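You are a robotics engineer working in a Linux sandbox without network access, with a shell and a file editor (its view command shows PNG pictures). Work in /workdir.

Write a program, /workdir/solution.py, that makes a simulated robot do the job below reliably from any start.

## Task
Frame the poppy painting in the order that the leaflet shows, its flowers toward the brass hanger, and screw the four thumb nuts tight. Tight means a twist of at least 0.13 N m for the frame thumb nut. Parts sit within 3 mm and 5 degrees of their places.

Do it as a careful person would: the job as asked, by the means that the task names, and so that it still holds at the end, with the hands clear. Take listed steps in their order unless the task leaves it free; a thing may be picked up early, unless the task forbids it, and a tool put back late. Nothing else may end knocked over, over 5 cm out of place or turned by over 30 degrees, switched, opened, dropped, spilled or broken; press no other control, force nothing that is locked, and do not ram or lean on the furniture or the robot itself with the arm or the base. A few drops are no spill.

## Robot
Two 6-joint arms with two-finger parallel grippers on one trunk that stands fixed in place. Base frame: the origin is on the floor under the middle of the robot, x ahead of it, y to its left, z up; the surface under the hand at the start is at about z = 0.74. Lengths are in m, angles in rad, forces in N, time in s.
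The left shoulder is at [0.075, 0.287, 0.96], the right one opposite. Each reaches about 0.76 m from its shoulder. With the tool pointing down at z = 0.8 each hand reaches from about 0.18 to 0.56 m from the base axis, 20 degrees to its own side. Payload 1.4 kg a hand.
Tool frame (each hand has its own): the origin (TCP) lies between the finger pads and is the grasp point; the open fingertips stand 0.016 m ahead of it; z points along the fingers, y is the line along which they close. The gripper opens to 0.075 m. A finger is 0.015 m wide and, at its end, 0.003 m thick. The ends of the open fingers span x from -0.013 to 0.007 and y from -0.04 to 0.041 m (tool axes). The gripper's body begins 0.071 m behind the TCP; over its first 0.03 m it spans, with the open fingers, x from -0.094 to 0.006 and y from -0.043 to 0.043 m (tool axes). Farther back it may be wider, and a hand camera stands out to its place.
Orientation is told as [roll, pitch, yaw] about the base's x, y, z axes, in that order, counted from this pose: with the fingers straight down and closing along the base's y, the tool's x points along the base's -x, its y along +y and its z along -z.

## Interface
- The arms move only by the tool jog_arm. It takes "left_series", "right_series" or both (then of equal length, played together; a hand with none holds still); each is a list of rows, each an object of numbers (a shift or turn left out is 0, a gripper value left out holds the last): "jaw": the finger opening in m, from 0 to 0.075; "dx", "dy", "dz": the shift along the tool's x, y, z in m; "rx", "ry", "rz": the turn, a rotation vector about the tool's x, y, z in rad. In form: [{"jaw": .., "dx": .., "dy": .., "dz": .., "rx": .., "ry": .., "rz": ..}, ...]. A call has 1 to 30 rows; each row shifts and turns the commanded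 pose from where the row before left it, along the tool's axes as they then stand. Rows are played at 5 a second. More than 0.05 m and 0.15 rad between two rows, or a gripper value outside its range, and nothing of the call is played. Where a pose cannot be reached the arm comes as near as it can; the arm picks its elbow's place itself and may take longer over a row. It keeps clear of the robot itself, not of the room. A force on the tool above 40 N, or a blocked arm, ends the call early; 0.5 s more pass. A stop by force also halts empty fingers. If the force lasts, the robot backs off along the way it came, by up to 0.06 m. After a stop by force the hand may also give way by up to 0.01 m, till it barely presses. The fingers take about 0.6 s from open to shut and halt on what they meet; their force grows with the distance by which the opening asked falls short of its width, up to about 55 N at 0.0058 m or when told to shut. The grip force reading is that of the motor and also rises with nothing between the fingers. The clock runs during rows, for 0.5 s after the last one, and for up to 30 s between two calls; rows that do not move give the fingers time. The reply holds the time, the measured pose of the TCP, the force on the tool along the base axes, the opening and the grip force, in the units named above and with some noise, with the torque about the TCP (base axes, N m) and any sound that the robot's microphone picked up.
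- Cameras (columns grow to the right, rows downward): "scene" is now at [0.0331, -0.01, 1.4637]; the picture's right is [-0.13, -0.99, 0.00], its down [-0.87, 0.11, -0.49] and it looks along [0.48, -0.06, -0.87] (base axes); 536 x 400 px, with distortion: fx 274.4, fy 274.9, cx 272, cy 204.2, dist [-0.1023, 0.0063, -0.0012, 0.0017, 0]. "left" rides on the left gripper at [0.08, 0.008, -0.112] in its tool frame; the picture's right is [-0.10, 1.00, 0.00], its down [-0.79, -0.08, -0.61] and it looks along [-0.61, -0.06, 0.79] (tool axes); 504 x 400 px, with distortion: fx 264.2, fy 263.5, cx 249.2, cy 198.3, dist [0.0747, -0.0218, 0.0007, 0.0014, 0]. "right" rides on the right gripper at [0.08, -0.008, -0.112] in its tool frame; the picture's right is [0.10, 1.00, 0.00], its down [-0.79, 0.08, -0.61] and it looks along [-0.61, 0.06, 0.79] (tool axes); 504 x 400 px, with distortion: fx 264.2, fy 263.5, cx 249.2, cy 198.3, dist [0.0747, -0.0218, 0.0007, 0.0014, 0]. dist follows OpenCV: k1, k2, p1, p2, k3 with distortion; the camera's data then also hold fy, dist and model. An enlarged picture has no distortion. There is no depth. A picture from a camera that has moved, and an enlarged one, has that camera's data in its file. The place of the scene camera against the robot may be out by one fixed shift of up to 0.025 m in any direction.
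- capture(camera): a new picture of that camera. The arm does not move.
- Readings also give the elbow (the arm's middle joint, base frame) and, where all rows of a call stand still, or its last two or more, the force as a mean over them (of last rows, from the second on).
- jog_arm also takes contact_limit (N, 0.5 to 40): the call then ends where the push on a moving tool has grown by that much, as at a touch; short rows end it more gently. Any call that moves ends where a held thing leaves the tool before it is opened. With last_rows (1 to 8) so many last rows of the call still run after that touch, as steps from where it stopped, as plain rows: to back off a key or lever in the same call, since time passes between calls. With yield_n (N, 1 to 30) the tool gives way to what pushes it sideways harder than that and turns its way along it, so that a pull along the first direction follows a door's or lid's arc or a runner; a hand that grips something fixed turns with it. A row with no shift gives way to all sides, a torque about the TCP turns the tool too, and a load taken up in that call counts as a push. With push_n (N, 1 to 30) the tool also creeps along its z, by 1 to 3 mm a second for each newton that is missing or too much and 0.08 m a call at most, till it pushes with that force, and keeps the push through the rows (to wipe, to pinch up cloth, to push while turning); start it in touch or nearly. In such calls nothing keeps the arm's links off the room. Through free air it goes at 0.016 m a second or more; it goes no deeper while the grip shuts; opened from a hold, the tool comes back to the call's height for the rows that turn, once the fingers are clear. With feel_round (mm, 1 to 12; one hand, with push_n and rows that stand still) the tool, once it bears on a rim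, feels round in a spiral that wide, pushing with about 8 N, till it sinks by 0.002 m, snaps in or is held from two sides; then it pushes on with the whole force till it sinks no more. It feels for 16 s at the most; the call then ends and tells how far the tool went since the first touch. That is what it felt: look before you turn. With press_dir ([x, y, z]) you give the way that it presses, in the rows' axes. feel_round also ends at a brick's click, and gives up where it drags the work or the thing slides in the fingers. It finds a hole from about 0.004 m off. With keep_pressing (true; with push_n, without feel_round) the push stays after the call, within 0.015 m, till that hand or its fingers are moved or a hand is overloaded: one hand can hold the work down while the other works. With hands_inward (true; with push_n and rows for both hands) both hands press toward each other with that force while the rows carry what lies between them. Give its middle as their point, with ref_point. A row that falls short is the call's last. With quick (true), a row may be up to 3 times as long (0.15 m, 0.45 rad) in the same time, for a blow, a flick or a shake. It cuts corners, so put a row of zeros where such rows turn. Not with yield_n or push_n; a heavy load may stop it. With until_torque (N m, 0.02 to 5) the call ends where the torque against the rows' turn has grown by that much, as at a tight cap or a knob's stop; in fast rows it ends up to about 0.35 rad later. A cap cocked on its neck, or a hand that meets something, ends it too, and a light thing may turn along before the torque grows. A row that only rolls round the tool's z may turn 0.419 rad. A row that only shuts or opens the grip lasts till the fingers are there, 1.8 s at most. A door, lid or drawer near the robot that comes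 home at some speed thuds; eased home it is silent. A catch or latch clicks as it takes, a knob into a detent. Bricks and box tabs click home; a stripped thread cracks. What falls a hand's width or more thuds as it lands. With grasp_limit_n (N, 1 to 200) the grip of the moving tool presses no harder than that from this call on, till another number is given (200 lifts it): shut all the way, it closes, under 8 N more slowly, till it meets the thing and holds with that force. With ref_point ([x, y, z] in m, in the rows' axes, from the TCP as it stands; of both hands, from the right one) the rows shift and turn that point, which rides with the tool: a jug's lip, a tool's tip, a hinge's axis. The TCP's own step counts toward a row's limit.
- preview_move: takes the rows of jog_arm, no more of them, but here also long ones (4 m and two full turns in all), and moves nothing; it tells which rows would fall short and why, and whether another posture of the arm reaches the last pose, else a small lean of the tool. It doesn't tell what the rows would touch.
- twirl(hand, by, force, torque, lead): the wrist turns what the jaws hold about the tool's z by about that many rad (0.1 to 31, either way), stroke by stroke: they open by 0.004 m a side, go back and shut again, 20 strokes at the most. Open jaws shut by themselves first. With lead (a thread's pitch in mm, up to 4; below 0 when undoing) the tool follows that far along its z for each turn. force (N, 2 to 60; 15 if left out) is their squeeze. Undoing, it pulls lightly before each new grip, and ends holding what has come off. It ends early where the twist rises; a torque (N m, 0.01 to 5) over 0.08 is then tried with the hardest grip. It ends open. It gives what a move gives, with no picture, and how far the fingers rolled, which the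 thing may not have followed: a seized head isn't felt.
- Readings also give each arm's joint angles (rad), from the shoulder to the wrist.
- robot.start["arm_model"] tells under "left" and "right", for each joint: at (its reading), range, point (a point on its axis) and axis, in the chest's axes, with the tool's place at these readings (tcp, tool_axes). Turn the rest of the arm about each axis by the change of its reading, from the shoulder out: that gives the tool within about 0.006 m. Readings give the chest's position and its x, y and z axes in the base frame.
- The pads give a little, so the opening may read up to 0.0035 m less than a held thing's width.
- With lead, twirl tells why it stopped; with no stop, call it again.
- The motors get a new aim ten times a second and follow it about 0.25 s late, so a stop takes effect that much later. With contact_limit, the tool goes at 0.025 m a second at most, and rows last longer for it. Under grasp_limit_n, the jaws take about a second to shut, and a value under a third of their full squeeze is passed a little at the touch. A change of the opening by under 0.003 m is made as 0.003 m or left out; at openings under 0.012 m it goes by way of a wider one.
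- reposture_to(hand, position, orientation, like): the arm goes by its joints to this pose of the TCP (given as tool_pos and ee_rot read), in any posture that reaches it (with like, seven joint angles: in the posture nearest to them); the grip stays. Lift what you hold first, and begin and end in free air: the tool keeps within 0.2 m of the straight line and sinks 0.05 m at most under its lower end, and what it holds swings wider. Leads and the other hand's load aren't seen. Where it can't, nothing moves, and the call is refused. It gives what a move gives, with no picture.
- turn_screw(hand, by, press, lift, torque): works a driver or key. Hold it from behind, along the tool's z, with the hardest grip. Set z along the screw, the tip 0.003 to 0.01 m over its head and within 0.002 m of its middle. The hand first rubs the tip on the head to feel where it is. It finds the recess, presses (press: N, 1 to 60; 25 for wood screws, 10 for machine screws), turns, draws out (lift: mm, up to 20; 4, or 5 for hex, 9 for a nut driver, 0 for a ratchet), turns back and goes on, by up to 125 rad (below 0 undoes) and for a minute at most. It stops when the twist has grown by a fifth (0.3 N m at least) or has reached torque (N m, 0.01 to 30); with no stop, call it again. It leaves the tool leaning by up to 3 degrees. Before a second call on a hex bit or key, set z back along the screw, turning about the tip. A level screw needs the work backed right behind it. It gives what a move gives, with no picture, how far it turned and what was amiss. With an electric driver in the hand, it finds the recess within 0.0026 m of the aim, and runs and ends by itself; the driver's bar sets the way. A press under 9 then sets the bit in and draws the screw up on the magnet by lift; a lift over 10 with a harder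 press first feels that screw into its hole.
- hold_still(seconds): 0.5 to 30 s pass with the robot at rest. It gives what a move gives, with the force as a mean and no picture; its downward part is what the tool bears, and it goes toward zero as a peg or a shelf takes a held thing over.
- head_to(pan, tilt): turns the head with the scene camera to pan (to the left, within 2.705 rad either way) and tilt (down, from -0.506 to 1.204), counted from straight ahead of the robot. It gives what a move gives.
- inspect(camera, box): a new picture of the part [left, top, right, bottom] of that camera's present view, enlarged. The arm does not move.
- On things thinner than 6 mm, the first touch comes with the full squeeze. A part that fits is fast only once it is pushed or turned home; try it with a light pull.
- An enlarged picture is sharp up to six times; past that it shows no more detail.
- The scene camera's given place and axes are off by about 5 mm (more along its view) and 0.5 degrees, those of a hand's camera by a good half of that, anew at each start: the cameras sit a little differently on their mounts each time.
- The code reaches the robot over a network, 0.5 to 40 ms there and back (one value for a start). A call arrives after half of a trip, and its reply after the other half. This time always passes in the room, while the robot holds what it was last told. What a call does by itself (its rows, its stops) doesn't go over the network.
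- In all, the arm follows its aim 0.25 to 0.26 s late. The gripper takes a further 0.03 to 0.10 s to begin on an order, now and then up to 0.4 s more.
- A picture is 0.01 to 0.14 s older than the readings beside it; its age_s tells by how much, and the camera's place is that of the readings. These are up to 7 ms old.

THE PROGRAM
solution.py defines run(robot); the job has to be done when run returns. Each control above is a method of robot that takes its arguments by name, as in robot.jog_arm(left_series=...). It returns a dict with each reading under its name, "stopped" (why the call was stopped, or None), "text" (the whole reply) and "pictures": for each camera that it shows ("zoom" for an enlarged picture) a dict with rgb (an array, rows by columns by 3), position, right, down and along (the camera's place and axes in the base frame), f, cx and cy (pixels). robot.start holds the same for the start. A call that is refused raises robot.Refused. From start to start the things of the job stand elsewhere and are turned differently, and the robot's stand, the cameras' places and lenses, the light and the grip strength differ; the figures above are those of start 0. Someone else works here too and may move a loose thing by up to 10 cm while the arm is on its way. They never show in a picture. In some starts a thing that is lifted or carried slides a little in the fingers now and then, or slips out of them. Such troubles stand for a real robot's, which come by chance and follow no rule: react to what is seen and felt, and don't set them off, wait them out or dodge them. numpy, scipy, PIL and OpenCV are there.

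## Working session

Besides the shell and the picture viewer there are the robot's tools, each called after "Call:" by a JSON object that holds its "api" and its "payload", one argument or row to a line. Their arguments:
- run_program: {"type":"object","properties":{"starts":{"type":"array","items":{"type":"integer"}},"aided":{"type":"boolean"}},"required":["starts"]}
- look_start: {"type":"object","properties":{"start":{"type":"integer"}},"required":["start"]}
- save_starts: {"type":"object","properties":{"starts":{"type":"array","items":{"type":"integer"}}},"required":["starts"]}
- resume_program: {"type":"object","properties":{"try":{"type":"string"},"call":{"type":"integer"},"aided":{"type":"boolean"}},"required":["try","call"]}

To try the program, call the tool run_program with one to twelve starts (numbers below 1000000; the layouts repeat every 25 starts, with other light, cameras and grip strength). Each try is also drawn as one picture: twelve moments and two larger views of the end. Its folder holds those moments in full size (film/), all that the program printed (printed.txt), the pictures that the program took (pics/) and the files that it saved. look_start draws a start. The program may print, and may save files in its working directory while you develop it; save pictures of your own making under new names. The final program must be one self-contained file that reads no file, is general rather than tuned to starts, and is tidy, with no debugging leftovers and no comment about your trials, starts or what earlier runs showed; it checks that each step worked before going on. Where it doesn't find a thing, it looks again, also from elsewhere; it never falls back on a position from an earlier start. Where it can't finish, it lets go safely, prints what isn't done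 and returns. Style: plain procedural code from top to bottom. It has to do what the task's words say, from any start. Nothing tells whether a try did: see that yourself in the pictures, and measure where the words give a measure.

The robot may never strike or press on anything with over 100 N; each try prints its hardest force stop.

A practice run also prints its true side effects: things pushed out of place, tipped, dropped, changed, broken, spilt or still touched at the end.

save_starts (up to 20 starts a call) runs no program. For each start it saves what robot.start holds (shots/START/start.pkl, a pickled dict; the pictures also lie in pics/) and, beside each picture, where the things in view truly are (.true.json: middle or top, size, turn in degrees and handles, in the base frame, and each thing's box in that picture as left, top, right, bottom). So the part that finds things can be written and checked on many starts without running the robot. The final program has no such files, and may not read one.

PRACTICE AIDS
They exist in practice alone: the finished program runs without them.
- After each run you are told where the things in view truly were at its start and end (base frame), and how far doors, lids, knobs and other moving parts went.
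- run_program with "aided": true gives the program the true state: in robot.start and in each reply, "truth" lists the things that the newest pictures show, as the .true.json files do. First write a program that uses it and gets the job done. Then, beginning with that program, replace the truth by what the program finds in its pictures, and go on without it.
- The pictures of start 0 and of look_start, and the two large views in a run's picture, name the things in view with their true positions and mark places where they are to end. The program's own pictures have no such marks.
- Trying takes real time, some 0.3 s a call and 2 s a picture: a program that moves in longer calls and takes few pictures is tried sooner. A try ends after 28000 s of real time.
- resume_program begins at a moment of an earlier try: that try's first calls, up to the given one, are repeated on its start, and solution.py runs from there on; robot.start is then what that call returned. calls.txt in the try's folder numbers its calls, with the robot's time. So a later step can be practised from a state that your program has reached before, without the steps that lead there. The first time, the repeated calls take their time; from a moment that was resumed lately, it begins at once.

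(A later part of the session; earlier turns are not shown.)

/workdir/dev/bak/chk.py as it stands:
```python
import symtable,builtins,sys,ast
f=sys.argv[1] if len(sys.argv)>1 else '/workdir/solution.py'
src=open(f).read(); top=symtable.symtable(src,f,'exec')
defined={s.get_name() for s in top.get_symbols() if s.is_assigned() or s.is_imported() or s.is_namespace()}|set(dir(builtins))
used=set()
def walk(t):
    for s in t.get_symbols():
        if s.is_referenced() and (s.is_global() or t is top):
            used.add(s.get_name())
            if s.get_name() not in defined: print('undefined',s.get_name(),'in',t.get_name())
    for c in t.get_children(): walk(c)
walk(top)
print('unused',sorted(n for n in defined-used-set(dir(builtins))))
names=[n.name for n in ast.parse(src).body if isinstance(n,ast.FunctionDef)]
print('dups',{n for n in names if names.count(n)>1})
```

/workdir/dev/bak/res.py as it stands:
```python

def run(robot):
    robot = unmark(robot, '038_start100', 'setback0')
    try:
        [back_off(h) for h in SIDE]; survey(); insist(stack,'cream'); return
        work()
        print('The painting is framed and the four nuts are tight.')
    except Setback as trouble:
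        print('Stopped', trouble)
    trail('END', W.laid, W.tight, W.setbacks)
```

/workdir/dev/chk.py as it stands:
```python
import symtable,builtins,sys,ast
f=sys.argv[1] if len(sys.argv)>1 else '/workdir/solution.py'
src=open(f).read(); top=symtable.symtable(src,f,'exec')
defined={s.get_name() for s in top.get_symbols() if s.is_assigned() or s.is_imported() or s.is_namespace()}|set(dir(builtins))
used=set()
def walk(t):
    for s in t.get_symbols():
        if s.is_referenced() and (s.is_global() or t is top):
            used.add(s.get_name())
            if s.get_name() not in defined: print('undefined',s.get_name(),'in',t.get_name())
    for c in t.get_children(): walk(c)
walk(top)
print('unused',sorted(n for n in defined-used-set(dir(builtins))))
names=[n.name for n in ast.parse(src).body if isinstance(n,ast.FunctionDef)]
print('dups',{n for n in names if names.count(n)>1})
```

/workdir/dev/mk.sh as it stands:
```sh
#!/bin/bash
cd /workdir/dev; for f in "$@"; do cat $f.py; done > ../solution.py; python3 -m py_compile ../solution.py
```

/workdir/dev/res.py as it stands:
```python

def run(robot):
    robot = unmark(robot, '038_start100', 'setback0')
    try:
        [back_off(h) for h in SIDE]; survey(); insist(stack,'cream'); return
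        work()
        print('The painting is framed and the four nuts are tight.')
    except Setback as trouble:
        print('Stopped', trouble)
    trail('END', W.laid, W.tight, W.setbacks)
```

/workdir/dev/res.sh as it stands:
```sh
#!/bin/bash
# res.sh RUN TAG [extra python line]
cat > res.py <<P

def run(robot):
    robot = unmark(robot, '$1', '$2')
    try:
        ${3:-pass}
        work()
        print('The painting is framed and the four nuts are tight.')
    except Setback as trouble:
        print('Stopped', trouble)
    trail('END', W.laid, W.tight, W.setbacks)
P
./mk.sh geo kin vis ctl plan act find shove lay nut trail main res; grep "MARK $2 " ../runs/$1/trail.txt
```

```bash
cd /workdir/dev; grep -n "SETBACK\|MARK\|FALLEN\|fallen" ../runs/040_start104/trail.txt | cut -c1-200 | head -40; ./res.sh 040_start104 setback0 "[back_off(h) for h in SIDE]; survey(); insist(stack,'red'); return"; python3 chk.py
```

```text
49:[35 57s 79r] MARK ready call 35 
51:[35 57s 89r] MARK placed call 35 
75:[57 96s 128r] MARK painting_over call 57 
77:[64 112s 145r] MARK painting_laid call 64 
90:[71 122s 156r] MARK painting call 71 
108:[82 145s 181r] SETBACK the red slipped out of the fingers 
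109:[82 145s 181r] MARK setback0 call 82 
121:[96 156s 226r] FALLEN red [0.84, 0.83, 0.77, 0.73, 0.71, 0.67, 0.61, 0.57, 0.55] [0.12, 0.54, 0.53, 0.5, 0.55, 0.55] 
122:[96 156s 226r] fallen at [515.1  127.49 776.92] 88.35753963696664 7.360609472281303 
142:[99 178s 235r] SETBACK the red is not where it was 
143:[99 178s 235r] MARK setback1 call 99 
155:[111 189s 270r] FALLEN red [0.84, 0.83, 0.77, 0.73, 0.7, 0.66, 0.6, 0.57, 0.53] [0.53, 0.53, 0.53, 0.52, 0.53, 0.55] 
156:[111 189s 270r] fallen at [515.18 127.59 776.47] 88.15577921993557 8.095553644716924 
176:[114 212s 278r] SETBACK the red is not where it was 
177:[114 212s 278r] MARK setback2 call 114 
189:[126 222s 314r] FALLEN red [0.84, 0.83, 0.77, 0.73, 0.7, 0.66, 0.6, 0.57, 0.53] [0.55, 0.54, 0.52, 0.52, 0.54, 0.55] 
190:[126 222s 314r] fallen at [515.58 127.62 776.17] 87.87164531667867 7.99229056419334 
210:[129 244s 322r] SETBACK the red is not where it was 
211:[129 244s 323r] MARK setback3 call 129 
223:[141 254s 354r] FALLEN red [0.84, 0.83, 0.77, 0.73, 0.71, 0.66, 0.6, 0.57, 0.53] [0.55, 0.55, 0.54, 0.54, 0.55, 0.57] 
224:[141 254s 354r] fallen at [515.83 127.68 775.87] 87.86376996611499 7.926876905721478 
244:[144 277s 363r] SETBACK the red is not where it was 
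245:[144 277s 363r] MARK setback4 call 144 
[82 145s 181r] MARK setback0 call 82 
unused ['run']
dups {'run', 'view_of'}
```

Call:
{"api": "resume_program", "payload": {
  "try": "040_start104",
  "call": 82,
  "aided": true
}}

```text
start 104: the program ran to its end; ended at 220 s after 45 calls; force stops 0; side effects: none; picture: runs/044_start104/film.png
truly, at the start (base frame, m): frame back middle [0.539, 0.132, 0.763], turned -91.0 degrees; poppy painting middle [0.524, -0.191, 0.755], turned -80.0 degrees; red window mount middle [0.353, 0.194, 0.755], turned -77.0 degrees; cream window mount middle [0.345, -0.209, 0.755], turned -79.0 degrees; gilt slip middle [0.348, -0.003, 0.755], turned -100.0 degrees; acrylic pane middle [0.349, 0.374, 0.755], turned -88.0 degrees; walnut frame middle [0.55, 0.343, 0.746], turned 174.0 degrees; frame thumb nut middle [0.335, -0.338, 0.746], turned 70.0 degrees; frame thumb nut middle [0.588, -0.058, 0.746], turned -7.0 degrees; frame thumb nut middle [0.567, -0.301, 0.746], turned 91.0 degrees; frame thumb nut middle [0.636, -0.067, 0.746], turned -155.0 degrees; sheet rest middle [0.353, 0.194, 0.747], turned -77.0 degrees; red tube middle [0.363, -0.439, 0.748], turned -5.0 degrees; white box right front ear middle [0.328, -0.551, 0.741], turned to -0.0 degrees (shut 90.0, open 0.0); sheet rest middle [0.349, 0.374, 0.747], turned -88.0 degrees; white box inner wall middle [0.433, -0.5, 0.741], turned to -0.0 degrees (shut 90.0, open 0.0)
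truly, at the end (base frame, m): frame back middle [0.538, 0.13, 0.763], turned -90.0 degrees; poppy painting middle [0.526, 0.13, 0.749], turned -90.0 degrees; red window mount middle [0.526, 0.129, 0.752], turned -90.0 degrees; cream window mount middle [0.345, -0.209, 0.755], turned -79.0 degrees; gilt slip middle [0.348, -0.003, 0.755], turned -100.0 degrees; acrylic pane middle [0.349, 0.374, 0.755], turned -88.0 degrees; walnut frame middle [0.55, 0.343, 0.746], turned 174.0 degrees; frame thumb nut middle [0.335, -0.338, 0.746], turned 70.0 degrees; frame thumb nut middle [0.588, -0.058, 0.746], turned -7.0 degrees; frame thumb nut middle [0.567, -0.301, 0.746], turned 91.0 degrees; frame thumb nut middle [0.636, -0.067, 0.746], turned -155.0 degrees; sheet rest middle [0.353, 0.194, 0.747], turned -77.0 degrees; sheet rest middle [0.349, 0.374, 0.747], turned -88.0 degrees; sheet rest middle [0.348, -0.003, 0.747], turned -100.0 degrees; framing leaflet middle [0.81, 0.146, 0.873], turned -96.0 degrees; white box right front ear middle [0.328, -0.551, 0.741], turned to -0.0 degrees (shut 90.0, open 0.0)
truly, parts that move: white box right front ear turns from 90 (shut) to 0 (open) degrees: -0 at the start, -0 to -0 on the way, -0 at the end; white box inner wall turns from 90 (shut) to 0 (open) degrees: -0 at the start, -0 to -0 on the way, -0 at the end; white box wall top turns from 90 (shut) to 0 (open) degrees: -0 at the start, -0 to -0 on the way, -0 at the end; white box right side turns from 90 (shut) to 0 (open) degrees: -0 at the start, -0 to -0 on the way, -0 at the end
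```

```bash
cd /workdir/dev; cat ../runs/044_start104/trail.txt | cut -c1-200 | head -70; ./mk.sh geo kin vis ctl plan act find shove lay nut trail main && python3 chk.py
```

```text
[86 149s 98r] travel left [ 210.  350. 1000.] lift=0.0 room=0.002 margin=0.2141
[95 156s 105r] spot frame [546. 344.] 176.0 score=0.9388
[95 156s 106r] spot back [530. 136.] -88.00000000000003 score=0.6576
[95 156s 107r] spot gilt [350.   4.] 80.0 score=0.7587
[95 156s 107r] spot cream [ 348. -202.] 100.0 score=0.8959
[95 156s 109r] spot pane [352. 380.] 92.0 score=0.7351
[95 156s 109r] refit frame [ 0.01 -0.13 -0.    0.    0.    0.51] share=0.9968 count=308 pic=1
[95 156s 109r] refit back [-0.85  0.5  -0.    0.    0.   11.94] share=0.7061 count=221 pic=2
[95 156s 109r] refit gilt [-0.07 -0.1   0.   -0.   -0.   -0.33] share=0.875 count=182 pic=3
[95 156s 110r] refit cream [-0.04 -0.06 -0.    0.    0.    0.08] share=0.9184 count=180 pic=4
[95 156s 110r] refit pane [-0.03 -0.18  0.    0.    0.   -0.71] share=0.9545 count=168 pic=5
[95 156s 110r] refit painting rest [  0.71   0.97  -0.     0.     0.   -27.12] share=0.56 count=84 pic=6
[96 156s 122r] FALLEN red [0.84, 0.83, 0.77, 0.73, 0.71, 0.67, 0.61, 0.57, 0.55] [0.12, 0.83, 0.82, 0.68, 0.82, 0.83] 
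[96 156s 122r] fallen at [530.27 131.55 756.15] 89.57279839896471 4.500966397385565 
[97 156s 122r] TRUE red [0.526, 0.125, 0.759] yaw -90.0 tilt 5 [0.751, 0.767] in back [ 5.  0. 19.] back (array([526., 130.]), -90.0) 
[97 156s 122r] refit red [   1.61   -2.02  -21.07   -5.88 -141.82   22.84] share=0.8164 count=338 pic=7
[97 156s 123r] spot nut [590. -52.] score=0.8413
[98 156s 124r] nut at [590. -52. 740.] [1.15 0.25 0.  ] [0. 0. 1.] [0.95 0.78 0.73] score=0.9478 pic=8
[98 156s 124r] spot nut [638. -60.] score=0.8314
[99 156s 125r] nut at [638. -60. 740.] [ 1.17 -0.36  0.  ] [0. 0. 1.] [0.94 0.77 0.74] score=0.9445 pic=9
[99 156s 125r] spot nut [ 570. -294.] score=0.8228
[100 156s 126r] nut at [ 570. -294.  740.] [-0.23 -1.2   0.  ] [0. 0. 1.] [0.95 0.77 0.74] score=0.9491 pic=10
[100 156s 126r] spot nut [ 338. -332.] score=0.7696
[101 156s 128r] nut at [ 338. -332.  740.] [-0.31  0.14  0.  ] [0. 0. 1.] [0.95 0.82 0.6 ] score=0.948 pic=11
[101 156s 128r] spot nut [ 556. -286.] score=0.1328
[101 156s 128r] SURVEY []  pic=12
[101 156s 128r] travel left [507.2  116.67 830.  ] lift=0.0 room=0.002 margin=0.2423
[103 176s 131r] locate left share=0.7939 count=441 off=[-0.4  -0.17 -0.16 -2.06  1.2   4.4 ] pic=13
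[103 176s 131r] refit back [ 0.22 -0.01 -0.   -0.    0.    0.87] share=0.8063 count=179 pic=14
[103 176s 131r] locate left share=0.7964 count=176 off=[-0.17  0.03  0.16 -0.21 -1.29 -0.15] pic=15
[104 176s 132r] locate left share=0.7872 count=234 off=[ 0.14 -0.12 -0.08 -2.7  -0.76 -1.07] pic=16
[104 176s 132r] travel left [518.79 195.31 860.  ] lift=0.0 room=0.002 margin=0.2598
[106 182s 136r] locate left share=0.7077 count=370 off=[ 0.79  1.27 -0.17 -1.88  0.44  3.24] pic=17
[106 182s 136r] refit back [ 0.23  0.   -0.   -0.    0.   -0.44] share=0.7547 count=161 pic=18
[106 182s 136r] locate left share=0.7524 count=159 off=[-0.31 -0.04  0.    0.23 -2.61  0.42] pic=19
[107 182s 137r] locate left share=0.7994 count=260 off=[-0.29 -0.16  0.05  3.01 -2.2   0.6 ] pic=20
[108 182s 139r] TRUE red [0.526, 0.125, 0.759] yaw -90.0 tilt 5 [0.751, 0.767] in back [ 5.  0. 19.] back (array([526., 130.]), -90.0) 
[108 182s 139r] SEAT red over [-6.04 -0.68  3.51 -1.33] high [-0.36  5.8  12.2   6.04] [0.69, 0.69, 0.7, 0.71, 0.69, 0.7, 0.7, 0.71, 0.71, 0.7] share=0.7105 count=511 pic=21
[108 182s 139r] NUDGE red left 2 0.009815964725759099 1.14 
[108 182s 139r] travel left [533.76  46.2  816.25] lift=0.0 room=0.002 margin=0.3325
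[110 193s 145r] locate left share=0.7473 count=418 off=[ 0.24 -0.4  -0.06 -3.1  -2.9   0.31] pic=22
[110 193s 145r] refit back [-0.07  0.01 -0.   -0.    0.   -0.33] share=0.7852 count=118 pic=23
[110 193s 145r] locate left share=0.8121 count=122 off=[-0.04 -0.08 -0.13  1.38 -0.74  0.16] pic=24
[112 196s 147r] locate left share=0.7557 count=99 off=[-0.06  0.33 -0.34 -0.94  1.5   1.42] pic=25
[114 200s 150r] locate left share=0.7899 count=110 off=[ 0.05 -0.11  0.21 -0.18 -0.8  -0.33] pic=26
[116 203s 152r] locate left share=0.8168 count=107 off=[-0.44 -0.74  0.05 -0.69  0.01 -1.81] pic=27
[120 209s 156r] travel left [507.58 116.67 830.  ] lift=0.0 room=0.002 margin=0.2372
[122 212s 158r] locate left share=0.5204 count=287 off=[-0.03 -0.09  0.01  0.75 -0.67  2.49] pic=28
[122 212s 158r] refit back [ 0.06 -0.01 -0.   -0.    0.    1.67] share=0.7919 count=179 pic=29
[122 212s 159r] locate left share=0.7647 count=172 off=[-0.12 -0.03 -0.07  0.55 -1.58  0.02] pic=30
[123 212s 159r] locate left share=0.7883 count=244 off=[-0.04 -0.03 -0.09 -1.42  0.72 -0.29] pic=31
[123 212s 159r] travel left [519.15 195.3  860.  ] lift=0.0 room=0.002 margin=0.2572
[125 218s 163r] locate left share=0.5407 count=267 off=[ 0.61  1.77  0.12 -1.07  0.42  2.88] pic=32
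[125 218s 163r] refit back [-0.1  -0.02  0.    0.    0.   -1.99] share=0.801 count=154 pic=33
[125 218s 163r] locate left share=0.801 count=154 off=[-0.26  0.05 -0.33 -1.09 -2.23  0.47] pic=34
[126 218s 164r] locate left share=0.8235 count=266 off=[-0.2  -0.2   0.08  3.09 -0.89  0.37] pic=35
[127 218s 166r] TRUE red [0.526, 0.129, 0.752] yaw -90.0 tilt 0 [0.751, 0.754] in back [ 1.  0. 12.] back (array([526., 130.]), -90.0) 
[127 218s 166r] SEAT red over [-1.25 -0.65 -0.76 -1.37] high [-1.67 -0.89 -2.32 -3.1 ] [0.59, 0.59, 0.6, 0.61, 0.58, 0.57, 0.57, 0.58, 0.58, 0.57] share=0.5988 count=312 pic=36
[127 218s 166r] MARK red call 127 
unused ['run', 'unmark']
dups {'view_of'}
```

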